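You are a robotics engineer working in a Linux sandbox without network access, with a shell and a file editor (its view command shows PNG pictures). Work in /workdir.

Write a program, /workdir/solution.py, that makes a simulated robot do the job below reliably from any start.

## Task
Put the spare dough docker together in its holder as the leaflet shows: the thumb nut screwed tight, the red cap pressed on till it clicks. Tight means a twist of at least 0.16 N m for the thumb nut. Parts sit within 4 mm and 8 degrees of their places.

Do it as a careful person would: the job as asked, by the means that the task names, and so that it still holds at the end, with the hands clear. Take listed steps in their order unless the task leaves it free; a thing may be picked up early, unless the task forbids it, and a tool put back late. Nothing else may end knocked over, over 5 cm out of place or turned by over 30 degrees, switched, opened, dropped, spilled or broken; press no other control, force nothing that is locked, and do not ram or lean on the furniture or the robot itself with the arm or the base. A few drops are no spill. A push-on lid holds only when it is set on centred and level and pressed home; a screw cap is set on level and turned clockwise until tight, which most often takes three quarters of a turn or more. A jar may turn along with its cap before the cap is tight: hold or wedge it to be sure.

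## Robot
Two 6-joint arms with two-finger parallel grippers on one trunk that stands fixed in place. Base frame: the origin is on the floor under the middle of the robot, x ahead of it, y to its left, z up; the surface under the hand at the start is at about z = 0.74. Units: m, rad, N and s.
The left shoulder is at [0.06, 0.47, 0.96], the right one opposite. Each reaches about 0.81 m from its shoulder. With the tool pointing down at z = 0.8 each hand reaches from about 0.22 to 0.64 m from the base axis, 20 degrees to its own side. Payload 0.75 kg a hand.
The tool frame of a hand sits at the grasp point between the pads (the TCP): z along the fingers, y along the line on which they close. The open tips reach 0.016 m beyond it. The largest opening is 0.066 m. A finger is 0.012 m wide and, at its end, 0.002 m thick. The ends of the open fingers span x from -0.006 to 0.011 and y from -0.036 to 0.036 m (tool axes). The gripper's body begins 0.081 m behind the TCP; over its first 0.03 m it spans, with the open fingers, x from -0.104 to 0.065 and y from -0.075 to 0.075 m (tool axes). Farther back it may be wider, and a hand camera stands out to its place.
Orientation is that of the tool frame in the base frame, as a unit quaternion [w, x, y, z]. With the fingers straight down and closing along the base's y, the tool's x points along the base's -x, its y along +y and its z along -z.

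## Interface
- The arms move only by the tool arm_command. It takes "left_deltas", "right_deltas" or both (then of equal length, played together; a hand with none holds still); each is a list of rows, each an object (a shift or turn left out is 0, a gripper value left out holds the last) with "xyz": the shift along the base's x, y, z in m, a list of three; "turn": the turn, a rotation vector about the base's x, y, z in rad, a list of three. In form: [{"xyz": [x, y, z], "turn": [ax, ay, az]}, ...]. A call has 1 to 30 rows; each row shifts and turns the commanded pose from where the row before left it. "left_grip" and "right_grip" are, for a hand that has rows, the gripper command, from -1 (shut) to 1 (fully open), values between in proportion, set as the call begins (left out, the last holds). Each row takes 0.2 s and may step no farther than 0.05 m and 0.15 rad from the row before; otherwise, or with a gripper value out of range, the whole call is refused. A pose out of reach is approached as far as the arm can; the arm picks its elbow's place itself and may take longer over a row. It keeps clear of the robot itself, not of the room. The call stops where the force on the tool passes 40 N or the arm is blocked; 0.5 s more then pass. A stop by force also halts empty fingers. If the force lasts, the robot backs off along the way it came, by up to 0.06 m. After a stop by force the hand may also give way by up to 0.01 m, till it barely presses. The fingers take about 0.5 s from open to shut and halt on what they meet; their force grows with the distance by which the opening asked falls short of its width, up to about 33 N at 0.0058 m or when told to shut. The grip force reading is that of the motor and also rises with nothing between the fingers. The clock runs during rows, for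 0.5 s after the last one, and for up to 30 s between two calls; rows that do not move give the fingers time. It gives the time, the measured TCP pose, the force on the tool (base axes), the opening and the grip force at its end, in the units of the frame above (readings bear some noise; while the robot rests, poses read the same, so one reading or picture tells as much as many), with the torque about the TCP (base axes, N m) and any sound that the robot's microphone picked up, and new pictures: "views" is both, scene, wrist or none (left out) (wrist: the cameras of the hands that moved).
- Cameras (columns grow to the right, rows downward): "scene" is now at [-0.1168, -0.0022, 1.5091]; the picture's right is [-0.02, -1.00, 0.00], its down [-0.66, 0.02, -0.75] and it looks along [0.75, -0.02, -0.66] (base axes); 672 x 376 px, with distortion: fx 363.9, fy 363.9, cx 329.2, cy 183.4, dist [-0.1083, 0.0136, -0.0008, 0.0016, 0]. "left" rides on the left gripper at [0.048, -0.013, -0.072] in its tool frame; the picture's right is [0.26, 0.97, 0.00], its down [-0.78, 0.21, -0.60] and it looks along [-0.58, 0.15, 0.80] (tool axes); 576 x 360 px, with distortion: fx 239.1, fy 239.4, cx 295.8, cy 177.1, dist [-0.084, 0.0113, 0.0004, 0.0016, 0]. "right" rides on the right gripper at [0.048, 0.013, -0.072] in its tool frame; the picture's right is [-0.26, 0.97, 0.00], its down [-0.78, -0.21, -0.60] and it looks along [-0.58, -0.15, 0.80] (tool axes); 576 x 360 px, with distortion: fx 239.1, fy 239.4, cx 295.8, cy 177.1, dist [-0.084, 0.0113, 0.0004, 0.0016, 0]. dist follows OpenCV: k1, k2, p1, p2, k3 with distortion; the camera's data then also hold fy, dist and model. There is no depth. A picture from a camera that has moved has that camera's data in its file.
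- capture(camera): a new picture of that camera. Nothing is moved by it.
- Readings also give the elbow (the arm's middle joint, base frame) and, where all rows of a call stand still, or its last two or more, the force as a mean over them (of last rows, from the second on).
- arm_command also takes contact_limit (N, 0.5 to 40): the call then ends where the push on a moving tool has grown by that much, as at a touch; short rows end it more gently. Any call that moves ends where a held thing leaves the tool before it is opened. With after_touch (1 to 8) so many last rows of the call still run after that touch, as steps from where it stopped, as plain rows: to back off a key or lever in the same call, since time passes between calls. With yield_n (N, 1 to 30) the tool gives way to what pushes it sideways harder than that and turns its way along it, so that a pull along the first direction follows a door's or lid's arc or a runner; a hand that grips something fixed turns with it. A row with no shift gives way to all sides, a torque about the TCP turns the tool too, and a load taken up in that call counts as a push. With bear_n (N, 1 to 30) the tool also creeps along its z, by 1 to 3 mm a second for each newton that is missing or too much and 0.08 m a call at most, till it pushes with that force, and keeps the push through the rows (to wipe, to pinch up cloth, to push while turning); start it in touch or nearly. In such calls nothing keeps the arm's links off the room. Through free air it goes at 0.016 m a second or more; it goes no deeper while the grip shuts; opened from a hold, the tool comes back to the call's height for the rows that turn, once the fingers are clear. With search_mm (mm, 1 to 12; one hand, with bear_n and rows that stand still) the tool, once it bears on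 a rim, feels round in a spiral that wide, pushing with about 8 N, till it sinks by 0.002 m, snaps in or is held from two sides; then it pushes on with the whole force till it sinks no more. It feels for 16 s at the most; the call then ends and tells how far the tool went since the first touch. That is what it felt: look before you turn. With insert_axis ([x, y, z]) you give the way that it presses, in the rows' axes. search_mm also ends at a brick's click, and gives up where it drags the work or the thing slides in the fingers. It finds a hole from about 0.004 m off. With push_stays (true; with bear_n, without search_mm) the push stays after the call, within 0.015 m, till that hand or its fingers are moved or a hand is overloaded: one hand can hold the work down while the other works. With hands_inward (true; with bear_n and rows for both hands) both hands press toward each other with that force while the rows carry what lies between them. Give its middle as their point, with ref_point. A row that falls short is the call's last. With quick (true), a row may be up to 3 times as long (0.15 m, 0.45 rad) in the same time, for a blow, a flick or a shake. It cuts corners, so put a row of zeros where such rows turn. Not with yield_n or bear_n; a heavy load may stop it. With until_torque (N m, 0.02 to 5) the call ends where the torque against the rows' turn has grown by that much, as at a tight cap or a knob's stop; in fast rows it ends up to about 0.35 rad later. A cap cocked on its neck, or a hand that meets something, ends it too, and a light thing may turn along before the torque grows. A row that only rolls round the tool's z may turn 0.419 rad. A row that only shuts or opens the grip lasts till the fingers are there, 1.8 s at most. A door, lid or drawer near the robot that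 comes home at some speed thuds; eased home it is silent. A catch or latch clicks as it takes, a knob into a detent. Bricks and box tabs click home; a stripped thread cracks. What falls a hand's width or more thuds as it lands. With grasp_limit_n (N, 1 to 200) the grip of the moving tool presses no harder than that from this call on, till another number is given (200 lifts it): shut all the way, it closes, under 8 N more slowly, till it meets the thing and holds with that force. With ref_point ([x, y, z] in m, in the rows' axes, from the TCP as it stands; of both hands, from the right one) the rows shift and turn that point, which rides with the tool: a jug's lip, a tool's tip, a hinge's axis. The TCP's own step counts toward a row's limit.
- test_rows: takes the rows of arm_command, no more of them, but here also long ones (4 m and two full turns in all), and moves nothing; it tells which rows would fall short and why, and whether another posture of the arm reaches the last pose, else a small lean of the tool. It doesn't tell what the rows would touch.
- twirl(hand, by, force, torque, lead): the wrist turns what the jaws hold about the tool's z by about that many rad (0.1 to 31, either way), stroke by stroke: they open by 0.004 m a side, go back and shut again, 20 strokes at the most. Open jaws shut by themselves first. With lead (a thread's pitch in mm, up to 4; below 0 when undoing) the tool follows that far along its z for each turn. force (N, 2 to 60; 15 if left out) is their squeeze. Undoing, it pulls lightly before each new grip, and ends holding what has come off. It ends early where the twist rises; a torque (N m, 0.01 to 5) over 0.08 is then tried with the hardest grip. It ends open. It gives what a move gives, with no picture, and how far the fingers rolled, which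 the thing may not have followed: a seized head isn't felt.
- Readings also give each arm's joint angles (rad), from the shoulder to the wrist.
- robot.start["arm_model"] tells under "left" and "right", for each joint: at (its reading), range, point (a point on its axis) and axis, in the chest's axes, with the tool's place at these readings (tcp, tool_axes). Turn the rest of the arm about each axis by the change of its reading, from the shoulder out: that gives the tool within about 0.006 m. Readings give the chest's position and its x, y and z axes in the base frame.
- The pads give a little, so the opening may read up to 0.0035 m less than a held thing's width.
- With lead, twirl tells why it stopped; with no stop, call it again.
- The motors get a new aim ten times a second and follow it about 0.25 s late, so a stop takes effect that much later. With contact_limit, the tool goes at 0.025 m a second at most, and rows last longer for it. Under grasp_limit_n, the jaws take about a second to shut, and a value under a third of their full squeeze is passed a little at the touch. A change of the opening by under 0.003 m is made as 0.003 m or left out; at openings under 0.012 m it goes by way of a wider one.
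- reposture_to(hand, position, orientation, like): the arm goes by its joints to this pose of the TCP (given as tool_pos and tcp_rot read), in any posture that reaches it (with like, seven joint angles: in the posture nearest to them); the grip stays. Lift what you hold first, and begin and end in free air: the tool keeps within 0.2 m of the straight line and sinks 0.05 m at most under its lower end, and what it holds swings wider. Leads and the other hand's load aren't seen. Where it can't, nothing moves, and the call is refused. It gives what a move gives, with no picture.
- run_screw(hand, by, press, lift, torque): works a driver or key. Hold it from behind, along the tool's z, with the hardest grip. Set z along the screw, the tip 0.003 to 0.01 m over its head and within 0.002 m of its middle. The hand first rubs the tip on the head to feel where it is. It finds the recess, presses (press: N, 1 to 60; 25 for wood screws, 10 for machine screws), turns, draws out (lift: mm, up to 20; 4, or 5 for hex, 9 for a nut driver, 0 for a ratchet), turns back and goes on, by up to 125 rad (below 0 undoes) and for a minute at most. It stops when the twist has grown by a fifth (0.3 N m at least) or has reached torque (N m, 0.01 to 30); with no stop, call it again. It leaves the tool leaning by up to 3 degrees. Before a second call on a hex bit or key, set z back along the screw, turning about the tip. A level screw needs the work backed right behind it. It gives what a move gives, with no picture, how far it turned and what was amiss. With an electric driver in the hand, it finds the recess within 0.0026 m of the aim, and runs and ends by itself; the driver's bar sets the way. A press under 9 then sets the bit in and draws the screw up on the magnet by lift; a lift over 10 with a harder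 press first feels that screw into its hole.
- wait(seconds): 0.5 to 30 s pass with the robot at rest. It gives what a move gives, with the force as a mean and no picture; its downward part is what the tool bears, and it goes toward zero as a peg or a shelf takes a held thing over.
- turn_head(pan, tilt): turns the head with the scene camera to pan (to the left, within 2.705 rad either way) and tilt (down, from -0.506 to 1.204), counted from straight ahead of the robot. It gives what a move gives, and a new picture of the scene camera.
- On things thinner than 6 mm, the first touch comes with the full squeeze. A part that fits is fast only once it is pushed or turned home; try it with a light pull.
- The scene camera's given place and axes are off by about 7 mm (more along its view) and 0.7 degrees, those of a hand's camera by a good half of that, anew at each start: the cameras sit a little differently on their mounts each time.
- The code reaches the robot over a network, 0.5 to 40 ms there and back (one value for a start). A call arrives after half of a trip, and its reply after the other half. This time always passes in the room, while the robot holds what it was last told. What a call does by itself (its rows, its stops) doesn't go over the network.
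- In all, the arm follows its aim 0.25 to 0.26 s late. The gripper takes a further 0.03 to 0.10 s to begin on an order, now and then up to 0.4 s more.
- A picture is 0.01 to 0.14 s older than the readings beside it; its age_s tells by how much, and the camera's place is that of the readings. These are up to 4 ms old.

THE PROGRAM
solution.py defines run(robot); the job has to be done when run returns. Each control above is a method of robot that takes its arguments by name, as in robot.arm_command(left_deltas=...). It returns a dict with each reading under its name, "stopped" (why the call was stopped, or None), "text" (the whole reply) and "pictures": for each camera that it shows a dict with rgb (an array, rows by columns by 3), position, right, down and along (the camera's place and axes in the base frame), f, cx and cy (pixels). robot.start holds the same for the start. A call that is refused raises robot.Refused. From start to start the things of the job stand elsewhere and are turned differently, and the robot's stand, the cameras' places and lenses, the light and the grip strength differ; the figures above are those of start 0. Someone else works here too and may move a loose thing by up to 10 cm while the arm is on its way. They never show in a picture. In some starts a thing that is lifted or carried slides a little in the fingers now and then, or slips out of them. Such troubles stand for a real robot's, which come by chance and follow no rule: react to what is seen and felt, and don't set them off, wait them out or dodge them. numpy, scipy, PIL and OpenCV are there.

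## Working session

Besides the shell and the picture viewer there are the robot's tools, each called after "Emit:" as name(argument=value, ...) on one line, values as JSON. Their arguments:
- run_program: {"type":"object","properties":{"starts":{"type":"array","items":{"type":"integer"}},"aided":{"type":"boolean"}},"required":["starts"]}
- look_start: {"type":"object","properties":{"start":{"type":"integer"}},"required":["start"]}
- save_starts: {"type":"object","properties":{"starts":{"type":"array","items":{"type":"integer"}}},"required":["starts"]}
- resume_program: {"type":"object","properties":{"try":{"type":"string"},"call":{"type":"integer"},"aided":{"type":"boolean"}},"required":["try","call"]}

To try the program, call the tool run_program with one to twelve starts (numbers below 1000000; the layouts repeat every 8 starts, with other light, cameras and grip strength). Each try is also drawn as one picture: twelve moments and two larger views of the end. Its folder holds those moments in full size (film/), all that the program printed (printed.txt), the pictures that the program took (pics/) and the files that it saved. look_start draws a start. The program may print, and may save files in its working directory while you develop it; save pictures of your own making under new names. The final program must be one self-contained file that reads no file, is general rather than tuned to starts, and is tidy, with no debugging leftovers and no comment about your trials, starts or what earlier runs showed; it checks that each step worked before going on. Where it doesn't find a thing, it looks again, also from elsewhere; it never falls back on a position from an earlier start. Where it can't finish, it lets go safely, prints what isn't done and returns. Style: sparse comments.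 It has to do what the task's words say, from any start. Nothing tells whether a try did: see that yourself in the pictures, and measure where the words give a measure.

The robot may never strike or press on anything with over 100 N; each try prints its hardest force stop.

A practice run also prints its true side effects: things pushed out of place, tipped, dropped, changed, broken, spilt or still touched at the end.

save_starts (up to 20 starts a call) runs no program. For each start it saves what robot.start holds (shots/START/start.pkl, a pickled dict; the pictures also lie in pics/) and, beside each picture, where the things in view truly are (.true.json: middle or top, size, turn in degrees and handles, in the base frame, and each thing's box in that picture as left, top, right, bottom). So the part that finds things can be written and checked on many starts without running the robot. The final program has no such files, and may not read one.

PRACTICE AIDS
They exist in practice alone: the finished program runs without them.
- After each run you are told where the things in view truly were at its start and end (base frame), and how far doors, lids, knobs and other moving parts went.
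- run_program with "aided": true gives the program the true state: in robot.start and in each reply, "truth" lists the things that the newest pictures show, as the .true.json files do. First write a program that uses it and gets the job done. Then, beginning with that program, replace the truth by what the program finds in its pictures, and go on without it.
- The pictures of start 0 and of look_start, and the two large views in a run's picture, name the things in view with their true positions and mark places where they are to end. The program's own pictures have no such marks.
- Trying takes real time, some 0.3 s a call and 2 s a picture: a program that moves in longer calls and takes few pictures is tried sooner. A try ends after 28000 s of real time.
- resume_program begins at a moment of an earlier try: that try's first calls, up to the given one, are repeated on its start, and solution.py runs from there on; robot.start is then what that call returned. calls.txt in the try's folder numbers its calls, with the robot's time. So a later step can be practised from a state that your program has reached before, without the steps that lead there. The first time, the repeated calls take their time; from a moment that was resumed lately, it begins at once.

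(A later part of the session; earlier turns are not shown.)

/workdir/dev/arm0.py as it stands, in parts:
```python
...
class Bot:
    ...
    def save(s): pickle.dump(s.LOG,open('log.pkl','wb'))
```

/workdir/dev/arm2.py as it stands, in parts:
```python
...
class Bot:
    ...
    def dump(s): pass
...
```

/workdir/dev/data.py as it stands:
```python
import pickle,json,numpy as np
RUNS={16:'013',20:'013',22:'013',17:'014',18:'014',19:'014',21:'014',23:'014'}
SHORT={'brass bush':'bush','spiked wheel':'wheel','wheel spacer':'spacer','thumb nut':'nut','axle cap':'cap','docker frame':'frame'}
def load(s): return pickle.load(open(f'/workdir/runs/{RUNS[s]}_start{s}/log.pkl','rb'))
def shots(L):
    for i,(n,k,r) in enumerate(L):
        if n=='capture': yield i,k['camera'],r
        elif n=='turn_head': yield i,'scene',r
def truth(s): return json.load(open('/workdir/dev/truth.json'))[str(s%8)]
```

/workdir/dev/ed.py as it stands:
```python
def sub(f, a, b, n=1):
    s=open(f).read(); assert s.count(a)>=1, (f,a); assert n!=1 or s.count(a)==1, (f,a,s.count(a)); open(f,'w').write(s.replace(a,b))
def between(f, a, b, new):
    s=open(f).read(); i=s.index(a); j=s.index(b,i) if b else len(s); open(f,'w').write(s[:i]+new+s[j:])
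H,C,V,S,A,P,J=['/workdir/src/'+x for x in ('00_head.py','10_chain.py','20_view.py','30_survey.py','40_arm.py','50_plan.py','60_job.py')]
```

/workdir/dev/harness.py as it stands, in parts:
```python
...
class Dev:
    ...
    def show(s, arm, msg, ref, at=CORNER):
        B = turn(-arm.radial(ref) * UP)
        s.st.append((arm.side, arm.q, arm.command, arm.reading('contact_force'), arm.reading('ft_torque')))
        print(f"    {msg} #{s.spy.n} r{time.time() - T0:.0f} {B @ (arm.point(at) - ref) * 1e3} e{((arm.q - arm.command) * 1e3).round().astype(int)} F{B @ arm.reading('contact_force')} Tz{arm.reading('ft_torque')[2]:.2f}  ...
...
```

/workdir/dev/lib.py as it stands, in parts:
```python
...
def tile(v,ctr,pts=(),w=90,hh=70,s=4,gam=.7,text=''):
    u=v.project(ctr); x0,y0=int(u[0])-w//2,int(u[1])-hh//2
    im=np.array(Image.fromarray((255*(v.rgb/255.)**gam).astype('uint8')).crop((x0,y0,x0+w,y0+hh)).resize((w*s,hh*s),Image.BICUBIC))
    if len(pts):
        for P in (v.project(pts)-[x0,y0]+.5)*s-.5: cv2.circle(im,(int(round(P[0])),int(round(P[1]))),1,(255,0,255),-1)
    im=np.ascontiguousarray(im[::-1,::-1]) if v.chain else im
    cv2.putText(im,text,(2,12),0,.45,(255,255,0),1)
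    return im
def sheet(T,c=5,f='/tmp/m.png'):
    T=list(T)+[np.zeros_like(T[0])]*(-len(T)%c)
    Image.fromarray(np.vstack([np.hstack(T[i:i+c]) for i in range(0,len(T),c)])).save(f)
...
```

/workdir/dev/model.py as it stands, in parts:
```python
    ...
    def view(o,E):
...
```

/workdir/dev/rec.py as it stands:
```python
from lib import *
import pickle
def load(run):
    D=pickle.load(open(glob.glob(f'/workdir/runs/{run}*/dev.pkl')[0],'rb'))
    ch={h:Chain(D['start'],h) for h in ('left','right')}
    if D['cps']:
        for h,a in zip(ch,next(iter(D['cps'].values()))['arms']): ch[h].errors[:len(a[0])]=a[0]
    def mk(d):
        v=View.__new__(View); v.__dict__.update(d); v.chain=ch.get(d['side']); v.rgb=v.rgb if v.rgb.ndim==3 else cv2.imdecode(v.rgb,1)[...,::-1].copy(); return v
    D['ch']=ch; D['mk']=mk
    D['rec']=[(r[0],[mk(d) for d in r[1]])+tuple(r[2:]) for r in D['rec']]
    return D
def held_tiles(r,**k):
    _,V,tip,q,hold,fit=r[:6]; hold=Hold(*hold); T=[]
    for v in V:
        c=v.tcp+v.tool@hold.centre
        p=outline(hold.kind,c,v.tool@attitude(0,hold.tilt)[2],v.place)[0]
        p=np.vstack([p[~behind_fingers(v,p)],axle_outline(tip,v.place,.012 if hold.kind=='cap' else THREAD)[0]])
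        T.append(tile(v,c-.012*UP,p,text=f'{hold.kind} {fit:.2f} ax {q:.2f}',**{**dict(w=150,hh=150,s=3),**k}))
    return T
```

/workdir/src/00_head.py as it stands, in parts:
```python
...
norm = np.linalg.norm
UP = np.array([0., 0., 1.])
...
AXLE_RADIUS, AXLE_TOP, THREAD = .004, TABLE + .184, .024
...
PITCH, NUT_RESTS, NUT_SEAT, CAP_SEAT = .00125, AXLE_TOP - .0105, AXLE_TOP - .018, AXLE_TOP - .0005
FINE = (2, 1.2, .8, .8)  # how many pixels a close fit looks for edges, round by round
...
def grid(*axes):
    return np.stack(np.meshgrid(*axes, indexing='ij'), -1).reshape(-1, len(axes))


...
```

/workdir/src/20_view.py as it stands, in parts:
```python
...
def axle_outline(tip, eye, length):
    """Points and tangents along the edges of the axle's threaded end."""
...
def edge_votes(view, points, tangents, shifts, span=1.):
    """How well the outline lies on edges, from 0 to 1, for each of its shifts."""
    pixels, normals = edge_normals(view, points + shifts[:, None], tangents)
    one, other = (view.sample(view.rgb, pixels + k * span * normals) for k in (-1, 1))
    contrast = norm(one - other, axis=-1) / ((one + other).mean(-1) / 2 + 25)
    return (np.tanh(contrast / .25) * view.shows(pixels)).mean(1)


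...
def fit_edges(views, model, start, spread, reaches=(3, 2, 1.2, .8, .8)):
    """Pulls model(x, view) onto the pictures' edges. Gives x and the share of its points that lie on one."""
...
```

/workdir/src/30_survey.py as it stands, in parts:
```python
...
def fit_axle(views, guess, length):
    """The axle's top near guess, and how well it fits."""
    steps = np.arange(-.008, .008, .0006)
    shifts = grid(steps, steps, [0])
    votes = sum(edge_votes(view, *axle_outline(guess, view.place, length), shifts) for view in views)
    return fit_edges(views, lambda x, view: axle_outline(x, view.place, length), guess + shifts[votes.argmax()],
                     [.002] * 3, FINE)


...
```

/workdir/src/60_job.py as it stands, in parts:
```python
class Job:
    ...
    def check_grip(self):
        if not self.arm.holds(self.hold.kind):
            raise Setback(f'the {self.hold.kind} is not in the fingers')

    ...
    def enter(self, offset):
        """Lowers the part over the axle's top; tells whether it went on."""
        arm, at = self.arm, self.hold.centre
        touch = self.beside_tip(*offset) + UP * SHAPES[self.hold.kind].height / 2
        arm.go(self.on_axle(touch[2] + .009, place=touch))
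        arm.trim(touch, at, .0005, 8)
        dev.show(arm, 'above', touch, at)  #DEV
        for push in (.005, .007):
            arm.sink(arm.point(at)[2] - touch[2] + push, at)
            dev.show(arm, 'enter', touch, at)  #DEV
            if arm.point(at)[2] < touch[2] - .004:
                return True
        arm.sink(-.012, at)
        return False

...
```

```bash
cd /workdir && grep -n -B48 -A14 "does not go on" runs/035_start306/printed.txt | cut -c1-165; echo; grep -B16 -A6 "not on its seat" runs/035_start304/printed.txt | cut -c1-165; grep "lying" runs/035_start206/printed.txt | awk '$0~/left/' | cut -c1-110
```

```text
183-    lower #559 r1436 [-2.2 -0.5 12.8] e[  2   6   1 -18  10  17] F[1.5 0.9 1.7] Tz0.00 w33.0
184-    lower #560 r1440 [-1.8 -0.6  0.5] e[  2   0  -1 -14  16  15] F[-5.   0.7  5.4] Tz0.02 w33.0
185-  seated #566 [-2.8  1.8  1.9] q 0.87  | frame 
186-== 8 spacer call 567 t 641 real 1450
187-  lying #576 left [426.5 -95.  746. ] d[-0.7  2.   1.5] lean 0 q 0.92 yaw -15 clr 4 
188-    trimmed #577 r1460 [ 3.2 -0.1  8.6] e[ -2  12   8 -21   1  21] F[-4.6 -1.   2.6] Tz-0.01 w35.0
189-    sink #578 r1461 [ 1.  -0.1 -0.2] e[ -1   6   4  16   2 -18] F[-2.  -0.1  4.5] Tz0.02 w34.8
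190-    shut #581 r1464 [ 1.3 -0.1  0.4] e[ 0 21  5 -3  2 -2] F[ 0.5 -0.2 -0.6] Tz0.04 w21.1
191-    carried True #584 r1471 [-0.9  1.  31.6] e[ 1  8 13 -5  5  6] F[-5.1 -0.8 -0.5] Tz0.03 w21.1
192-  sight #590 tip [538.   32.1 922.8] d[-2.2 -0.9 -0.1] q 0.66 hold [ 6.8  0.  12.7] 47.6 d[-0.   0.   0.5] -0.4 q 0.84 
193-    above #593 r1480 [0.5 0.4 7.1] e[-3 21  7  1 -2 -2] F[4.3 0.7 0.1] Tz-0.02 w21.1
194-    enter #594 r1483 [-0.2  0.  -7.7] e[ 1  8  5 -1  2  3] F[-2.5  0.3  1.4] Tz0.03 w21.1
195-    lower #595 r1492 [-1.7  0.3 35.3] e[-1  7 -2  0 12 -5] F[1.4 0.2 0.9] Tz0.00 w21.1
196-    lower #596 r1510 [-2.1 -0.   2.5] e[ 0  6  0  7 10 -9] F[ 2.  -0.4  2.5] Tz-0.03 w21.1
197-  seated #602 [-0.2  1.1  1.2] q 0.94  | frame 
198-== 9 wheel call 603 t 686 real 1527
199-  lying #612 left [403.7 366.  745.7] d[-0.8 -0.3  0.7] lean 0 q 0.62 yaw 5 clr 4 
200-    trimmed #615 r1545 [ 4.9 -1.   7.3] e[ 0 16  4 -2  4  2] F[-0.7 -0.6 -1. ] Tz0.04 w44.0
201-    sink #616 r1545 [ 1.1 -0.9  0.4] e[ 0  4  5 -1  1  4] F[-1.2  0.4  1.6] Tz0.00 w44.0
202-    shut #619 r1548 [ 1.  -0.5 -0. ] e[ 0 14  4  6  9 -2] F[-1.8  0.1 -0.4] Tz-0.02 w33.0
203-    carried True #622 r1556 [-1.5 -0.2 31.2] e[-4  7 17  8  2 -7] F[-6.4 -0.7 -0.4] Tz0.05 w33.0
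204-  sight #628 tip [541.5  33.1 922.1] d[ 1.9  3.1 -0.7] q 0.55 hold [10.2 -0.  15.6] 45.5 d[ 0.5 -0.   0.4] -0.2 q 0.69 
205-    above #630 r1565 [-0.   0.4  6.7] e[-4 22  5  4  9 -3] F[-0.3 -0.4 -0.6] Tz-0.01 w33.0
206-    enter #631 r1568 [ 1.7 -1.   2.6] e[ 2 -4  4  0 -9  3] F[-6.9 -0.1  8.1] Tz0.03 w33.0
207-    enter #632 r1578 [ 2.9 -1.3  2.3] e[ 1 -7  0 -2  2  2] F[-7.3 -0.6  8.4] Tz0.00 w33.0
208-    above #637 r1587 [-0.1 -0.1  6.7] e[ 0 22  5  0 10  0] F[1.8 0.3 0.1] Tz0.01 w33.0
209-    enter #638 r1590 [ 0.5 -0.1  2.2] e[ 0 -6  5  1 -3  0] F[-5.2  0.5  7.3] Tz0.02 w33.0
210-    enter #639 r1600 [ 1.  -0.2  2.2] e[ 0 -9  4  0  2  0] F[-7.2 -0.3  9.7] Tz-0.01 w33.0
211-  sight #646 tip [541.2  30.7 922.3] d[ 1.4 -1.9  0.2] q 0.61 hold [10.   0.  15.2] 47.3 d[-0.1  0.   0.4] 1.8 q 0.72 
212-    above #651 r1627 [0.6 0.1 7.6] e[-2 21  6 -7  2  9] F[ 0.7 -0.5 -0.4] Tz0.00 w33.0
213-    enter #652 r1633 [1.5 0.1 2.5] e[ 0 -5  4  0 -3  0] F[-7.6  0.4  7.4] Tz0.00 w33.0
214-    enter #653 r1649 [2.7 0.1 2.6] e[ 0 -8  1  0  0  0] F[-5.8 -0.4 10. ] Tz0.00 w33.0
215-    above #656 r1658 [0.4 0.3 6.2] e[-1 22  6  8  6 -7] F[1.3 0.  0.4] Tz0.00 w33.0
216-    enter #657 r1661 [1.2 0.1 2.6] e[ 0 -6  6  2 -5 -4] F[-2.7  0.5  6.2] Tz-0.02 w33.2
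217-    enter #658 r1671 [2.1 0.1 2.6] e[ 0 -9  5  0 -3  0] F[-3.4 -1.6  8.4] Tz0.02 w33.2
218-    above #661 r1679 [0.1 0.2 7.5] e[ 0 22  4  2 10  0] F[ 3.4 -0.  -0.4] Tz-0.04 w33.0
219-    enter #662 r1682 [0.9 0.  2.4] e[ 1 -5  3 -5  0  3] F[-7.8  0.5  7.6] Tz-0.02 w33.2
220-    enter #663 r1690 [ 2.6 -0.3  2.6] e[ 0 -6 -2  0  2  0] F[-6.4  0.2  8.2] Tz0.00 w33.2
221-  sight #670 tip [541.3  30.6 922.4] d[ 0.1 -0.1  0.1] q 0.53 hold [10.   0.1 15.2] 49.1 d[-0.1  0.   0. ] 1.8 q 0.65 
222-    above #678 r1709 [-0.   0.5 10.8] e[ -1  22   5 -14  11  12] F[2.1 0.5 0.4] Tz-0.01 w33.0
223-    enter #679 r1712 [0.2 0.7 2.6] e[ 0 -7  6 -2 -3  1] F[-0.9 -0.5  6.7] Tz0.03 w33.2
224-    enter #680 r1721 [0.8 0.7 2.6] e[  0 -10   6   0  -2   2] F[-7.6 -0.1  8.3] Tz-0.01 w33.0
225-    above #685 r1730 [0.8 0.5 7.7] e[ 0 22  6  0 -7 -1] F[ 2.8  0.5 -0.6] Tz-0.01 w33.0
226-    enter #686 r1734 [1.  0.6 2.6] e[ 0 -7  5  0  0  0] F[-5.7 -0.6  8. ] Tz0.01 w33.2
227-    enter #687 r1743 [2.3 0.5 2.6] e[ 0 -8  5  0 -7  0] F[-5.6  0.5  9.8] Tz0.02 w33.0
228-    above #690 r1750 [0.4 0.5 9.7] e[  0  21   6  19   7 -20] F[ 2.5 -0.  -0.2] Tz-0.02 w33.0
229-    enter #691 r1753 [0.5 0.4 2.4] e[ 0 -7  5 -2  0  2] F[-7.4 -0.2  6. ] Tz-0.03 w33.2
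230-    enter #692 r1763 [0.9 0.5 2.6] e[  0 -10   4   0   1   2] F[-8.  -0.4  9. ] Tz-0.01 w33.2
231:SETBACK the wheel does not go on the axle
232-    laid #698 r1781 [0.8 0.7 2.7] e[ 0  4 14 -3  2  0] F[-1.9 -0.6  1.9] Tz0.02 w33.0
233-== 9 wheel call 702 t 798 real 1784
234-  seated #712 [-4.3  1.8 -1.7] q 0.06  | frame 
235-  lying #722 left [485.5 286.2 745.9] d[-1.2  0.1  0.9] lean 0 q 0.65 yaw 8 clr 4 
236-    trimmed #723 r1807 [ 6.2  0.3 12.6] e[ 2  7 15 -8 -1  5] F[-2.7 -0.3  1.4] Tz-0.03 w44.0
237-    sink #724 r1807 [1.2 1.  0.4] e[-1  5  6 -2 -2  0] F[-0.5  0.6  2.2] Tz0.02 w44.0
238-    shut #727 r1810 [ 0.4  0.3 -0.2] e[ 0 17  5 -1  9  0] F[ 0.  -0.1  0. ] Tz-0.02 w33.2
239-    carried True #730 r1817 [-2.  -0.6 30.5] e[ 0  4 25 -8 -7  9] F[-5.9  0.1 -0.6] Tz0.01 w33.2
240-  sight #736 tip [540.8  31.  922.5] d[-0.7 -0.   0.1] q 0.55 hold [ 9.8  0.  15.5] 47.4 d[0.3 0.  0.4] -0.2 q 0.67 
241-    above #741 r1828 [0.2 0.3 6.4] e[ 0 22  7  0 -5  0] F[ 1.4  0.3 -0.2] Tz0.01 w33.2
242-    enter #742 r1831 [-0.2  0.6  2.2] e[ 0 -7  6 -2  3  2] F[-7.3  0.5  8. ] Tz-0.03 w33.2
243-    enter #743 r1841 [0.7 0.5 2.5] e[ 0 -9  5  0 -3  0] F[-4.1  0.2  8.1] Tz0.00 w33.2
244-    above #749 r1853 [0.8 0.3 8.2] e[-3 21  6 -4  0  3] F[0.5 0.6 0.1] Tz0.00 w33.2
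245-    enter #750 r1856 [1.8 0.4 2.2] e[ 0 -3  0 -3  2  4] F[-5.7 -0.1  8.9] Tz-0.02 w33.2

    lower #175 r418 [-0.9 -0.6 32.3] e[  0   3  -1 -11   7  10] F[ 2.3 -1.8  2.3] Tz-0.02 w20.3
    lower #176 r420 [-0.4  0.5  2. ] e[ 1  5 15 -8  4 11] F[-4.2  0.4  2.5] Tz-0.01 w20.3
  seated #182 [-0.5  0.9  0.1] q 0.95  | frame 
== 3 wheel call 183 t 228 real 426
  lying #192 left [529.7  25.9 745.6] d[1.6 1.4 0.6] lean 0 q 0.76 yaw 11 clr 4 
    trimmed #194 r448 [ 2.9  0.5 11.5] e[-4 23  3  9  1 -6] F[ 1.9  1.1 -1.7] Tz-0.12 w43.8
    sink #195 r448 [-2.1  0.3 -2.7] e[  1   7   5  19   2 -15] F[-1.5 -0.3  1.2] Tz0.03 w43.8
    sink #196 r449 [-1.5  0.4 -1.5] e[ 0 42  5 -8  2 12] F[ 3.8  0.2 -3.2] Tz-0.01 w43.8
    sink #197 r450 [-1.4  0.3 -0.8] e[ 0 40  6  0  2  0] F[ 4.  -0.5 -3. ] Tz0.02 w43.8
    shut #200 r453 [-0.7  0.7  0. ] e[-1 21  4  1  2  2] F[-0.2 -0.3  0. ] Tz-0.02 w32.8
    carried False #203 r464 [-1.7 -1.1 30.3] e[-2  1 30  0 -8 -1] F[-8.  -0.3 -0.9] Tz-0.02 w32.8
  sight #209 tip [537.8 -68.5 924.1] d[ 0.4 -0.7  0.4] q 0.91 hold [ 9.  -0.  17.1] 47.1 d[ 1.1 -0.   0.2] -0.2 q 0.75 
   ! 211 arm_command ['stopped in row 2 (left hand): the held thing left the tool; the commanded pose is now the measured one'] [534.6 -60.8 951.7]
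    above #215 r476 [-0.3  0.2  5.2] e[ 4 22  5  0  4  0] F[-4.9  1.1 -1.2] Tz0.02 w0.0
    enter #216 r478 [-0.2 -0.1 -5.2] e[ 1  8 -3  0  7  2] F[-7.9 -0.6  2.2] Tz-0.02 w0.0
  seated #222 [ 3.1 -4.   1.1] q 0.01  | frame 
SETBACK the wheel is not on its seat
== 3 wheel call 223 t 284 real 485
  seated #233 [-0.2  1.8  0.7] q 0.88  | frame 
== 4 spacer call 234 t 295 real 493
  lying #243 right [ 538.9 -204.4  744.1] d[-0.  -0.  -0.4] lean 0 q 0.95 yaw 0 clr 4 
    trimmed #247 r511 [ 5.   0.5 12.2] e[  1  18   6 -19   0  13] F[ 0.5 -0.6  0.4] Tz-0.05 w35.0
    sink #248 r512 [0.5 1.2 0.3] e[  0   4   5 -13   1  12] F[-1.  -0.1  0.4] Tz0.03 w35.0
  lying #177 left [478.4  64.7 745.1] d[0.4 0.3 0.1] lean 0 q 0.74 yaw -11 clr 4 
  lying #253 left [476.5 158.  744.2] d[ 0.2 -1.3 -0.8] lean 0 q 0.70 yaw -1 clr 4 
  lying #328 left [604.9  22.1 744.9] d[-1.4  0.3 -0.1] lean 0 q 0.74 yaw 2 clr 4 
  lying #409 left [350.5 134.1 744.8] d[ 0.8 -0.7 -0.2] lean 0 q 0.67 yaw -4 clr 4 
  lying #482 left [656.9 302.7 742.8] d[ 2.3  0.1 -2.2] lean 0 q 0.73 yaw -12 clr 4 
```

```bash
cd /workdir && grep -E "^==|cal|sight|seated|SETBACK|stock" runs/035_start306/printed.txt | cut -c1-140; grep -c "enter #" runs/035_*/printed.txt; cat > /tmp/t9.py <<'E'
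from rec import *
D=load('035_start306'); T=[]
for r in D['rec']:
    if r[0]=='sight' and r[4][0]=='wheel':
        for v in r[1]: T.append(tile(v,r[2]-.006*UP,axle_outline(r[2],v.place,THREAD)[0],text=f'{r[3]:.2f} {(r[2]*1e3).round(1).tolist()}',w=80,hh=110,s=3))
print(len(T)); sheet(T[:18],6,'/workdir/pics/ax306.png')
E
PYTHONPATH=$PYTHONPATH:/workdir/dev python3 /tmp/t9.py
```

```text
stock [2, 6, 5, 1, 1] tip [538.9  33.3 924. ]
  cal [-0.4 -0.1  0.2 -0.5  0.3 -1.5 -0.3 -0.2 -0. ] [-5.1  0.8  7.  -2.7 -0.6]
  cal [ 2.5  0.5 -0.6 -5.8 -1.4  3.2 -0.1 -0.5  0.2] [ 2.5 -0.3  2.4 -1.   0.6]
== 0 bush call 49 t 48 real 93
  sight #72 tip [538.   33.6 924.3] d[-0.8 -0.5  0.3] q 0.89 hold [ 6.6  0.1 12.8] 47.2 d[-0.3  0.1  0.2] -0.8 q 0.87 
  seated #91 [-0.8  0.1  1.7] q 0.90  | frame 
== 1 wheel call 92 t 107 real 209
  sight #115 tip [537.5  31.1 923.2] d[-2.  -1.4 -1.1] q 0.78 hold [ 8.6  0.  15.8] 47.1 d[-1.7  0.  -0.5] -0.5 q 0.72 
  seated #130 [-0.1  0.2  0.2] q 0.92  | frame 
== 2 spacer call 131 t 157 real 331
  sight #154 tip [538.3  31.5 922.6] d[ 0.8 -0.2 -0.7] q 0.81 hold [ 6.7 -0.  12.6] 47.2 d[-0.8 -0.   0.3] -0.3 q 0.88 
  seated #174 [-1.  -1.1  0.3] q 0.95  | frame 
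== 3 wheel call 175 t 210 real 428
  sight #200 tip [541.   30.4 922.2] d[ 2.8  1.  -0.3] q 0.59 hold [10.3  0.1 16.5] 48.0 d[-0.2  0.1  0.7] -0.3 q 0.70 
  sight #220 tip [540.6  31.  922.7] d[-0.7  0.1  0.5] q 0.59 hold [10.4  0.  15.9] 50.3 d[-0.6 -0.1  0.3] 2.4 q 0.77 
  sight #252 tip [540.   31.1 922.7] d[-0.5 -0.3 -0. ] q 0.57 hold [10.3  0.1 16.1] 51.5 d[ 0.2  0.1 -0.1] 1.2 q 0.76 
  seated #279 [-1.9  2.5  2.3] q 0.88  | frame 
== 4 spacer call 280 t 324 real 584
  sight #303 tip [538.5  30.  922.9] d[-1.8  0.3  0.2] q 0.80 hold [ 6.1  0.  13.2] 47.7 d[ 0.1  0.  -0.2] -0.1 q 0.86 
  seated #317 [-0.9  0.9  0.4] q 0.97  | frame 
== 5 wheel call 318 t 374 real 648
  sight #343 tip [541.3  30.8 922.6] d[ 1.5  2.5 -0.4] q 0.59 hold [10.3  0.  15.7] 46.8 d[0.2 0.  0.4] -0.2 q 0.71 
  sight #367 tip [541.2  31.  922.5] d[-0.2  0.  -0.1] q 0.57 hold [10.2 -0.  15.3] 51.7 d[-0.2 -0.   0.3] 4.9 q 0.78 
  sight #391 tip [537.7  32.3 921.9] d[-3.6 -1.4 -0.6] q 0.53 hold [10.3  0.  15.1] 52.3 d[-0.2  0.   0. ] 0.5 q 0.72 
  seated #405 [-0.7  1.8  2.3] q 0.89  | frame 
== 6 spacer call 406 t 466 real 816
  sight #431 tip [537.4  30.9 922.9] d[-1.2 -0.8  1.1] q 0.81 hold [ 6.2 -0.  13.4] 47.4 d[ 0. -0. -0.] -0.2 q 0.88 
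  seated #450 [-0.1 -0.6  0.3] q 0.95  | frame 
== 7 wheel call 451 t 518 real 1018
SETBACK the wheel is not where it was
== 7 wheel call 463 t 535 real 1059
  sight #488 tip [540.6  30.9 922.6] d[ 2.3  2.2 -0.3] q 0.57 hold [10.1 -0.  15.9] 47.5 d[-0.3 -0.   0.3] -0.2 q 0.65 
  sight #509 tip [540.8  30.9 922.4] d[ 0.1  0.1 -0.3] q 0.57 hold [10.1 -0.  15.9] 49.2 d[ 0. -0. -0.] 1.7 q 0.71 
  sight #535 tip [540.2  31.2 922.9] d[-0.6 -0.2  0.5] q 0.58 hold [10.2  0.  15.7] 50.6 d[-0.2  0.   0.1] 1.4 q 0.74 
  seated #566 [-2.8  1.8  1.9] q 0.87  | frame 
== 8 spacer call 567 t 641 real 1450
  sight #590 tip [538.   32.1 922.8] d[-2.2 -0.9 -0.1] q 0.66 hold [ 6.8  0.  12.7] 47.6 d[-0.   0.   0.5] -0.4 q 0.84 
  seated #602 [-0.2  1.1  1.2] q 0.94  | frame 
== 9 wheel call 603 t 686 real 1527
  sight #628 tip [541.5  33.1 922.1] d[ 1.9  3.1 -0.7] q 0.55 hold [10.2 -0.  15.6] 45.5 d[ 0.5 -0.   0.4] -0.2 q 0.69 
  sight #646 tip [541.2  30.7 922.3] d[ 1.4 -1.9  0.2] q 0.61 hold [10.   0.  15.2] 47.3 d[-0.1  0.   0.4] 1.8 q 0.72 
  sight #670 tip [541.3  30.6 922.4] d[ 0.1 -0.1  0.1] q 0.53 hold [10.   0.1 15.2] 49.1 d[-0.1  0.   0. ] 1.8 q 0.65 
SETBACK the wheel does not go on the axle
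== 9 wheel call 702 t 798 real 1784
  seated #712 [-4.3  1.8 -1.7] q 0.06  | frame 
  sight #736 tip [540.8  31.  922.5] d[-0.7 -0.   0.1] q 0.55 hold [ 9.8  0.  15.5] 47.4 d[0.3 0.  0.4] -0.2 q 0.67 
  sight #758 tip [541.2  30.6 922.4] d[ 0.6  0.  -0. ] q 0.55 hold [ 9.8  0.1 15.4] 49.3 d[-0.1  0.   0.2] 2.0 q 0.69 
  sight #789 tip [541.   30.8 922.9] d[-0.3 -0.   0.5] q 0.56 hold [ 9.7  0.1 15.1] 53.7 d[-0.2  0.1  0.2] 4.3 q 0.76 
  seated #812 [-3.3  1.5  2. ] q 0.88  | frame 
== 10 spacer call 813 t 918 real 2069
  sight #837 tip [538.1  29.6 923.3] d[-2.9  1.3  0.3] q 0.74 hold [ 5.6  0.  13.8] 46.6 d[0.  0.  0.2] -0.3 q 0.92 
  seated #852 [-0.4 -0.3  0.5] q 0.95  | frame 
== 11 wheel call 853 t 963 real 2163
  sight #876 tip [538.1  32.  924.8] d[-1.7  1.8  1.5] q 0.82 hold [ 8.7  0.  16.1] 47.3 d[ 0.3  0.  -0. ] -0.5 q 0.67 
  seated #891 [-1.2  1.4  2.1] q 0.89  | frame 
== 12 bush call 892 t 1010 real 2242
  sight #915 tip [537.7  30.5 923.8] d[-1.4 -0.8 -0.9] q 0.62 hold [ 5.9 -0.  13.6] 46.8 d[-0.2 -0.   0.3] -1.1 q 0.89 
  seated #936 [ 1.  -0.3 -0. ] q 0.89  | frame 
== 13 nut call 937 t 1061 real 2372
  sight #960 tip [538.3  31.4 924.2] d[-0.1  1.1  0.3] q 0.77 hold [ 4.5  0.  13.9] 47.5 d[0.5 0.  0.1] -0.3 q 0.81 
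  seated #972 [-0.8  0.8  0.6] q 0.92  | frame 
== 13 nut call 973 t 1103 real 2445
  seated #983 [-1.7  1.7  4.9] q 0.87  | frame 
  seated #1079 [2.2 0.7 0.5] q 0.90  | frame 
== 14 cap call 1080 t 1396 real 4597
  sight #1103 tip [536.8  29.7 924.4] d[-2.3 -2.4  0.2] q 0.73 hold [ 4.3  0.  11.3] 47.7 d[0.4 0.  0.9] -0.6 q 0.98 
  sight #1128 tip [536.3  31.5 924.2] d[ 1.   1.6 -0.2] q 0.70 hold [ 4.1  0.  11.3] 46.7 d[ 0.1 -0.   0.1] -1.0 q 0.95 
  seated #1150 [ 0.4 -2.6  0.7] q 0.97  | frame 
== 14 cap call 1151 t 1470 real 4764
  seated #1161 [1.8 1.4 1.4] q 0.98  | frame 
DONE calls 1174 clock 1496.0 real 4906
runs/035_start206/printed.txt:16
runs/035_start300/printed.txt:18
runs/035_start301/printed.txt:17
runs/035_start302/printed.txt:16
runs/035_start303/printed.txt:22
runs/035_start304/printed.txt:16
runs/035_start305/printed.txt:16
runs/035_start306/printed.txt:95
runs/035_start307/printed.txt:16
runs/035_start308/printed.txt:17
runs/035_start309/printed.txt:15
runs/035_start310/printed.txt:15
34
```

View /workdir/pics/ax306.png

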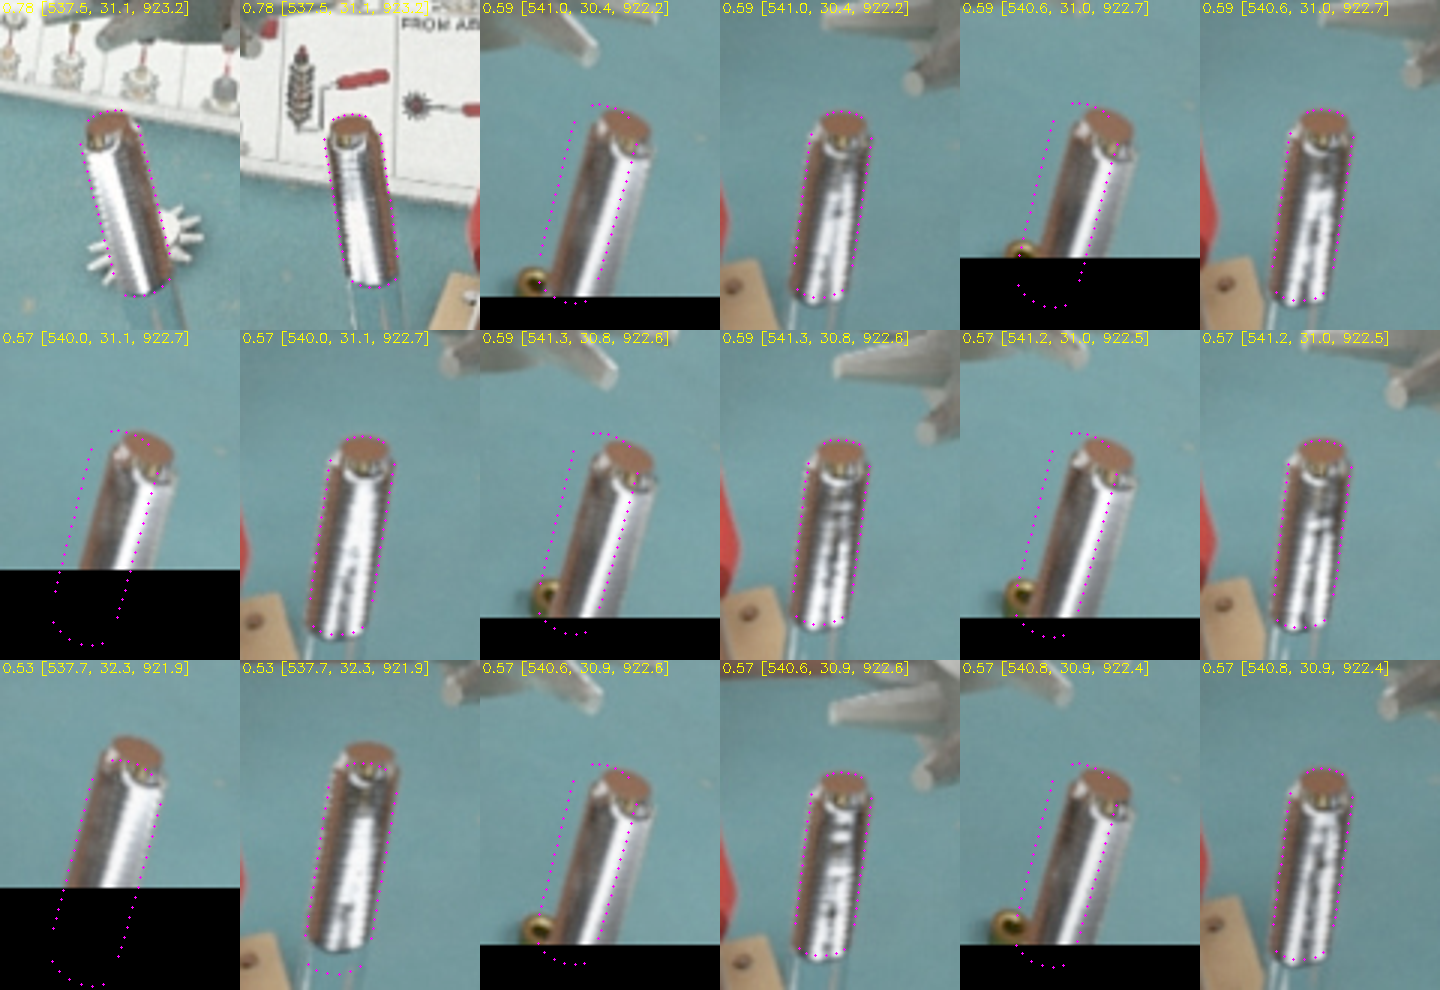

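```bash
cd /workdir; head -15 dev/lib.py; ls runs/*/dev.pkl | cut -d/ -f2 | cut -d_ -f1 | uniq -c; cat > /tmp/t10.py <<'E'
from rec import *
def fit2(views, guess, length):
    steps = np.arange(-.008, .008, .0006)
    shifts = grid(steps, steps, np.arange(-.0042, .0043, .0006))
    votes = sum(edge_votes(view, *axle_outline(guess, view.place, length), shifts) for view in views)
    return fit_edges(views, lambda x, view: axle_outline(x, view.place, length), guess + shifts[votes.argmax()], [.002] * 3, FINE)
out=[]
for d in sorted(glob.glob('/workdir/runs/035_*')+glob.glob('/workdir/runs/028_*')):
    run=d.split('/')[-1]; D=load(run); L=[]
    for r in D['rec']:
        if r[0]!='sight': continue
        kind=r[4][0]; bare=AXLE_TOP - NUT_SEAT - .006 if kind=='cap' else THREAD
        t0=time.time(); tip,q=fit2(r[1],r[7],bare); dt=time.time()-t0
        L.append((kind,r[1][0].side,r[2],r[3],tip,q))
    dq=np.array([l[5]-l[3] for l in L]); dd=np.array([norm(l[4]-l[2]) for l in L])*1e3
    print(run,len(L),'q old %.2f/%.2f new %.2f/%.2f'%(np.mean([l[3] for l in L]),min(l[3] for l in L),np.mean([l[5] for l in L]),min(l[5] for l in L)),'changed',[(l[0],((l[4]-l[2])*1e3).round(1).tolist(),round(l[3],2),round(l[5],2)) for l,x in zip(L,dd) if x>.7][:5],(dd>.7).sum(),'%.1fs'%dt,flush=True)
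    out.append((run,L))
pickle.dump(out,open('/tmp/t10.pkl','wb'))
E
time PYTHONPATH=$PYTHONPATH:/workdir/dev python3 /tmp/t10.py
```

```text
import glob,sys,time
sys.path.insert(0,'/workdir/dev')
exec(''.join(open(f).read() for f in sorted(glob.glob('/workdir/src/*.py'))))
import data
class _D:
    def __getattr__(s,n): return (lambda *a: print('  ',*a)) if n=='note' else (lambda *a: None)
dev=_D()
from PIL import Image
np.set_printoptions(precision=2,suppress=True,linewidth=190)
def views_of(L):
    ch={h:Chain(L[0][2],h) for h in ('left','right')}
    V=[]
    for i,h,r in data.shots(L):
        v=View(r['pictures'][h],ch.get(h),r); v.i=i; v.h=h; V.append(v)
    return ch,V
      1 015
      1 017
      1 018
      2 019
      6 020
      1 021
     12 022
      6 023
      6 024
      8 025
      6 026
      6 027
     12 028
      1 029
      6 030
      4 032
      4 033
      3 034
     12 035
028_start100 15 q old 0.82/0.73 new 0.84/0.76 changed [('bush', [1.2, 0.4, -0.5], np.float64(0.76), np.float64(0.82)), ('spacer', [1.0, 0.3, -0.4], np.float64(0.73), np.float64(0.78))] 2 0.4s
028_start101 15 q old 0.89/0.77 new 0.89/0.78 changed [('nut', [0.0, 0.0, -2.9], np.float64(0.8), np.float64(0.82))] 1 0.4s
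028_start102 15 q old 0.85/0.77 new 0.85/0.80 changed [] 0 0.4s
028_start103 15 q old 0.87/0.74 new 0.88/0.80 changed [('bush', [1.0, 0.5, -0.6], np.float64(0.74), np.float64(0.86))] 1 0.4s
028_start104 15 q old 0.87/0.76 new 0.86/0.76 changed [] 0 0.3s
028_start105 16 q old 0.77/0.66 new 0.80/0.68 changed [('bush', [-0.0, -0.0, 2.4], np.float64(0.72), np.float64(0.77)), ('spacer', [0.8, 0.4, 2.0], np.float64(0.66), np.float64(0.68)), ('spacer', [-0.6, -0.3, 0.2], np.float64(0.78), np.float64(0.75))] 3 0.3s
028_start106 15 q old 0.82/0.73 new 0.81/0.62 changed [] 0 0.3s
028_start107 15 q old 0.80/0.62 new 0.80/0.61 changed [] 0 0.3s
028_start108 17 q old 0.77/0.62 new 0.78/0.61 changed [] 0 0.3s
028_start109 16 q old 0.87/0.72 new 0.87/0.73 changed [] 0 0.3s
028_start110 15 q old 0.77/0.58 new 0.77/0.68 changed [] 0 0.3s
028_start111 15 q old 0.86/0.75 new 0.85/0.74 changed [] 0 0.3s
035_start206 15 q old 0.87/0.75 new 0.87/0.76 changed [('spacer', [0.6, 0.2, -0.3], np.float64(0.89), np.float64(0.77))] 1 0.3s
035_start300 15 q old 0.77/0.59 new 0.76/0.61 changed [] 0 0.3s
035_start301 15 q old 0.90/0.85 new 0.90/0.84 changed [] 0 0.3s
035_start302 15 q old 0.90/0.83 new 0.90/0.82 changed [] 0 0.3s
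035_start303 16 q old 0.76/0.53 new 0.77/0.57 changed [('bush', [1.8, 0.9, -1.0], np.float64(0.62), np.float64(0.75))] 1 0.3s
035_start304 15 q old 0.85/0.78 new 0.85/0.75 changed [] 0 0.3s
035_start305 15 q old 0.86/0.72 new 0.87/0.73 changed [] 0 0.3s
035_start306 27 q old 0.65/0.53 new 0.76/0.60 changed [('wheel', [-3.9, 1.5, 2.2], np.float64(0.59), np.float64(0.85)), ('wheel', [-4.3, 1.5, 2.5], np.float64(0.59), np.float64(0.72)), ('wheel', [-3.9, 1.4, 2.6], np.float64(0.57), np.float64(0.72)), ('wheel', [-4.3, 1.4, 2.3], np.float64(0.59), np.float64(0.75)), ('wheel', [-4.1, 1.4, 2.6], np.float64(0.57), np.float64(0.67))] 19 0.3s
035_start307 15 q old 0.82/0.68 new 0.83/0.69 changed [('bush', [0.7, 0.3, -0.3], np.float64(0.76), np.float64(0.76))] 1 0.4s
035_start308 15 q old 0.79/0.61 new 0.78/0.61 changed [('bush', [-1.1, -0.3, 0.5], np.float64(0.76), np.float64(0.65))] 1 0.4s
035_start309 15 q old 0.92/0.88 new 0.91/0.84 changed [] 0 0.4s
035_start310 15 q old 0.79/0.62 new 0.80/0.66 changed [('bush', [-0.9, -0.2, 0.3], np.float64(0.74), np.float64(0.83)), ('spacer', [-0.7, -0.2, 0.3], np.float64(0.62), np.float64(0.72)), ('spacer', [0.9, 0.3, -0.5], np.float64(0.75), np.float64(0.69)), ('spacer', [0.6, 0.2, -0.3], np.float64(0.74), np.float64(0.66))] 4 0.3s
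real	2m15.325s
user	2m13.701s
sys	0m1.139s
```

```bash
cd /workdir && cat > /tmp/t11.py <<'E'
from rec import *
out=[]
part=int(sys.argv[1])
for d in sorted(sum([glob.glob(f'/workdir/runs/{r}_*') for r in ('035','028','022','024')],[]))[part::2]:
    run=d.split('/')[-1]; D=load(run); L=[]
    for r in D['rec']:
        if r[0]!='sight': continue
        views=r[1]; kind=r[4][0]; length=AXLE_TOP - NUT_SEAT - .006 if kind=='cap' else THREAD
        steps = np.arange(-.008, .008, .0006); C=[]
        for dz in np.arange(-.0042,.0043,.0006):
            guess=np.r_[r[7][:2],AXLE_TOP+dz]; shifts=grid(steps,steps,[0])
            votes = sum(edge_votes(view, *axle_outline(guess, view.place, length), shifts) for view in views)
            x,q=fit_edges(views, lambda x, view: axle_outline(x, view.place, length), guess + shifts[votes.argmax()], [.002] * 3, FINE)
            v2=sum(edge_votes(view, *axle_outline(x, view.place, length), np.zeros((1,3)))[0] for view in views)
            C.append([dz,votes.max(),*x,q,v2])
        L.append(dict(kind=kind,side=views[0].side,old=r[2],oq=r[3],guess=r[7],C=np.array(C),sh=D['ch'][views[0].side].shoulder))
    out.append((run,L))
pickle.dump(out,open(f'/tmp/t11_{part}.pkl','wb'))
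E
export PYTHONPATH=$PYTHONPATH:/workdir/dev; (timeout 560 python3 /tmp/t11.py 0 & timeout 560 python3 /tmp/t11.py 1; wait); ls -la /tmp/t11_*
```

```text
-rw-r--r-- 1 agent agent 315166 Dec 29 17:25 /tmp/t11_0.pkl
-rw-r--r-- 1 agent agent 332042 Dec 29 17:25 /tmp/t11_1.pkl
```

```bash
cd /workdir && cat > /tmp/t12.py <<'E'
import pickle,numpy as np
R=sum([pickle.load(open(f'/tmp/t11_{i}.pkl','rb')) for i in (0,1)],[])
def pickC(l,key,sel=slice(None),pen=0):
    C=l['C'][sel]; s={'votes':C[:,1]/2,'q':C[:,5],'v2':C[:,6]/2,'qv':(C[:,5]+C[:,6]/2)/2,'qv1':(C[:,5]+C[:,1]/2)/2}[key]-pen*abs(C[:,4]-.924)*1e3
    return C[s.argmax(),2:5]
M={'old':lambda l:l['old'],'z0':lambda l:l['C'][7,2:5]}
for key in ('votes','q','v2','qv','qv1'):
    for name,sel in (('all',slice(None)),('±2.4',slice(3,12)),('±2.4/1.2',slice(3,12,2)),('±1.8',slice(4,11)),('±1.2/3',slice(5,10,2))):
        for pen in (0,.02): M[f'{key} {name} p{pen}']=lambda l,key=key,sel=sel,pen=pen:pickC(l,key,sel,pen)
ref={}
for run,L in R:
    for side in ('left','right'):
        S=[l for l in L if l['side']==side]
        if len(S)>=4: ref[run,side]=np.median([pickC(l,'qv') for l in S],0)
print('z ref',np.percentile([r[2] for r in ref.values()],[0,5,50,95,100]).round(4))
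for name,f in M.items():
    E=[]
    for run,L in R:
        for l in L:
            if (run,l['side']) in ref:
                r=ref[run,l['side']]; d=f(l)-r; u=(r-l['sh'])[:2]; u/=np.linalg.norm(u)
                E.append([d[:2]@u,u[0]*d[1]-u[1]*d[0],d[2]])
    E=abs(np.array(E))*1e3
    print(f'{name:22s}',len(E),'rms',np.sqrt((E**2).mean(0)).round(2),'rad>2',(E[:,0]>2).sum(),'rad>2.8',(E[:,0]>2.8).sum(),'z>1.5',(E[:,2]>1.5).sum(),'z>2.2',(E[:,2]>2.2).sum())
E
python3 /tmp/t12.py
```

```text
z ref [0.9217 0.9225 0.9238 0.9248 0.9261]
old                    640 rms [1.12 0.87 0.48] rad>2 47 rad>2.8 22 z>1.5 19 z>2.2 13
z0                     640 rms [1.   0.85 0.45] rad>2 31 rad>2.8 9 z>1.5 14 z>2.2 8
votes all p0           640 rms [1.   0.83 0.23] rad>2 35 rad>2.8 9 z>1.5 0 z>2.2 0
votes all p0.02        640 rms [1.   0.83 0.25] rad>2 34 rad>2.8 9 z>1.5 1 z>2.2 1
votes ±2.4 p0          640 rms [1.   0.83 0.23] rad>2 35 rad>2.8 9 z>1.5 0 z>2.2 0
votes ±2.4 p0.02       640 rms [1.   0.83 0.25] rad>2 34 rad>2.8 9 z>1.5 1 z>2.2 1
votes ±2.4/1.2 p0      640 rms [1.   0.83 0.24] rad>2 34 rad>2.8 9 z>1.5 0 z>2.2 0
votes ±2.4/1.2 p0.02   640 rms [1.   0.83 0.24] rad>2 33 rad>2.8 9 z>1.5 0 z>2.2 0
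votes ±1.8 p0          640 rms [1.   0.83 0.24] rad>2 33 rad>2.8 9 z>1.5 0 z>2.2 0
votes ±1.8 p0.02       640 rms [0.99 0.83 0.25] rad>2 33 rad>2.8 9 z>1.5 1 z>2.2 1
votes ±1.2/3 p0        640 rms [1.   0.83 0.26] rad>2 34 rad>2.8 9 z>1.5 1 z>2.2 1
votes ±1.2/3 p0.02     640 rms [1.   0.83 0.26] rad>2 33 rad>2.8 9 z>1.5 1 z>2.2 1
q all p0               640 rms [1.1  0.85 0.73] rad>2 42 rad>2.8 15 z>1.5 31 z>2.2 30
q all p0.02            640 rms [1.01 0.83 0.4 ] rad>2 38 rad>2.8 10 z>1.5 9 z>2.2 8
q ±2.4 p0              640 rms [1.02 0.83 0.42] rad>2 40 rad>2.8 10 z>1.5 12 z>2.2 10
q ±2.4 p0.02           640 rms [1.   0.83 0.33] rad>2 38 rad>2.8 9 z>1.5 5 z>2.2 4
q ±2.4/1.2 p0          640 rms [1.02 0.83 0.5 ] rad>2 38 rad>2.8 11 z>1.5 19 z>2.2 16
q ±2.4/1.2 p0.02       640 rms [1.01 0.83 0.37] rad>2 36 rad>2.8 10 z>1.5 8 z>2.2 6
q ±1.8 p0              640 rms [1.   0.83 0.32] rad>2 37 rad>2.8 9 z>1.5 5 z>2.2 4
q ±1.8 p0.02           640 rms [1.   0.83 0.31] rad>2 36 rad>2.8 9 z>1.5 5 z>2.2 3
q ±1.2/3 p0            640 rms [1.   0.83 0.36] rad>2 34 rad>2.8 10 z>1.5 7 z>2.2 5
q ±1.2/3 p0.02         640 rms [1.   0.83 0.34] rad>2 33 rad>2.8 10 z>1.5 6 z>2.2 4
v2 all p0              640 rms [1.02 0.83 0.33] rad>2 33 rad>2.8 10 z>1.5 2 z>2.2 2
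v2 all p0.02           640 rms [1.01 0.83 0.31] rad>2 30 rad>2.8 11 z>1.5 1 z>2.2 1
v2 ±2.4 p0             640 rms [1.01 0.83 0.3 ] rad>2 32 rad>2.8 10 z>1.5 1 z>2.2 1
v2 ±2.4 p0.02          640 rms [1.01 0.83 0.31] rad>2 30 rad>2.8 11 z>1.5 1 z>2.2 1
v2 ±2.4/1.2 p0         640 rms [1.01 0.83 0.29] rad>2 34 rad>2.8 11 z>1.5 1 z>2.2 1
v2 ±2.4/1.2 p0.02      640 rms [1.01 0.83 0.3 ] rad>2 34 rad>2.8 11 z>1.5 2 z>2.2 1
v2 ±1.8 p0             640 rms [1.01 0.83 0.29] rad>2 31 rad>2.8 10 z>1.5 1 z>2.2 1
v2 ±1.8 p0.02          640 rms [1.01 0.83 0.3 ] rad>2 30 rad>2.8 11 z>1.5 1 z>2.2 1
v2 ±1.2/3 p0           640 rms [1.01 0.83 0.28] rad>2 33 rad>2.8 11 z>1.5 1 z>2.2 1
v2 ±1.2/3 p0.02        640 rms [1.01 0.83 0.29] rad>2 33 rad>2.8 11 z>1.5 2 z>2.2 1
qv all p0              640 rms [1.   0.83 0.46] rad>2 36 rad>2.8 11 z>1.5 13 z>2.2 13
qv all p0.02           640 rms [1.   0.83 0.29] rad>2 38 rad>2.8 10 z>1.5 3 z>2.2 2
qv ±2.4 p0             640 rms [1.   0.83 0.34] rad>2 38 rad>2.8 10 z>1.5 6 z>2.2 6
qv ±2.4 p0.02          640 rms [1.   0.83 0.29] rad>2 38 rad>2.8 9 z>1.5 3 z>2.2 2
qv ±2.4/1.2 p0         640 rms [1.   0.83 0.38] rad>2 35 rad>2.8 9 z>1.5 9 z>2.2 8
qv ±2.4/1.2 p0.02      640 rms [1.   0.83 0.28] rad>2 34 rad>2.8 9 z>1.5 2 z>2.2 1
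qv ±1.8 p0             640 rms [1.   0.83 0.32] rad>2 36 rad>2.8 10 z>1.5 5 z>2.2 5
qv ±1.8 p0.02          640 rms [1.   0.83 0.29] rad>2 37 rad>2.8 9 z>1.5 3 z>2.2 2
qv ±1.2/3 p0           640 rms [1.   0.83 0.31] rad>2 32 rad>2.8 9 z>1.5 4 z>2.2 4
qv ±1.2/3 p0.02        640 rms [1.   0.83 0.28] rad>2 33 rad>2.8 9 z>1.5 2 z>2.2 1
qv1 all p0             640 rms [1.01 0.82 0.46] rad>2 35 rad>2.8 10 z>1.5 12 z>2.2 12
qv1 all p0.02          640 rms [1.   0.82 0.27] rad>2 35 rad>2.8 9 z>1.5 2 z>2.2 2
qv1 ±2.4 p0            640 rms [1.01 0.82 0.32] rad>2 37 rad>2.8 10 z>1.5 5 z>2.2 5
qv1 ±2.4 p0.02         640 rms [1.   0.82 0.27] rad>2 35 rad>2.8 9 z>1.5 2 z>2.2 2
qv1 ±2.4/1.2 p0        640 rms [1.   0.82 0.37] rad>2 34 rad>2.8 10 z>1.5 8 z>2.2 8
qv1 ±2.4/1.2 p0.02     640 rms [1.   0.82 0.26] rad>2 33 rad>2.8 9 z>1.5 1 z>2.2 1
qv1 ±1.8 p0            640 rms [1.   0.82 0.27] rad>2 35 rad>2.8 9 z>1.5 2 z>2.2 2
qv1 ±1.8 p0.02         640 rms [1.   0.82 0.27] rad>2 34 rad>2.8 9 z>1.5 2 z>2.2 2
qv1 ±1.2/3 p0          640 rms [1.   0.83 0.28] rad>2 33 rad>2.8 9 z>1.5 2 z>2.2 2
qv1 ±1.2/3 p0.02       640 rms [1.   0.82 0.28] rad>2 33 rad>2.8 9 z>1.5 2 z>2.2 1
```

```bash
cd /workdir && python3 - <<'E'
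exec(open('dev/ed.py').read())
sub(S,"    shifts = grid(steps, steps, [0])\n","    shifts = grid(steps, steps, np.arange(-.0036, .004, .0006))\n")
sub(J,"""        dev.show(arm, 'above', touch, at)  #DEV
""","""        dev.show(arm, 'above', touch, at)  #DEV
        self.check_grip()
""")
import glob
from PIL import Image, ImageDraw
F=sorted(glob.glob('runs/031_start206/pics/*_scene.png')); print([f[-13:-10] for f in F])
F=F[1:15]
W=Image.new('RGB',(5*320,3*280))
for i,f in enumerate(F):
    im=Image.open(f).crop((240,80,400,220)).resize((320,280),Image.BICUBIC); ImageDraw.Draw(im).text((2,2),f[-13:-10],fill=(255,255,0)); W.paste(im,(i%5*320,i//5*280))
W.save('pics/s206.png')
E
```

```text
['000', '003', '057', '106', '157', '198', '241', '282', '323', '362', '374', '422', '461', '498', '537', '539', '541', '543', '545', '547', '549', '551']
```

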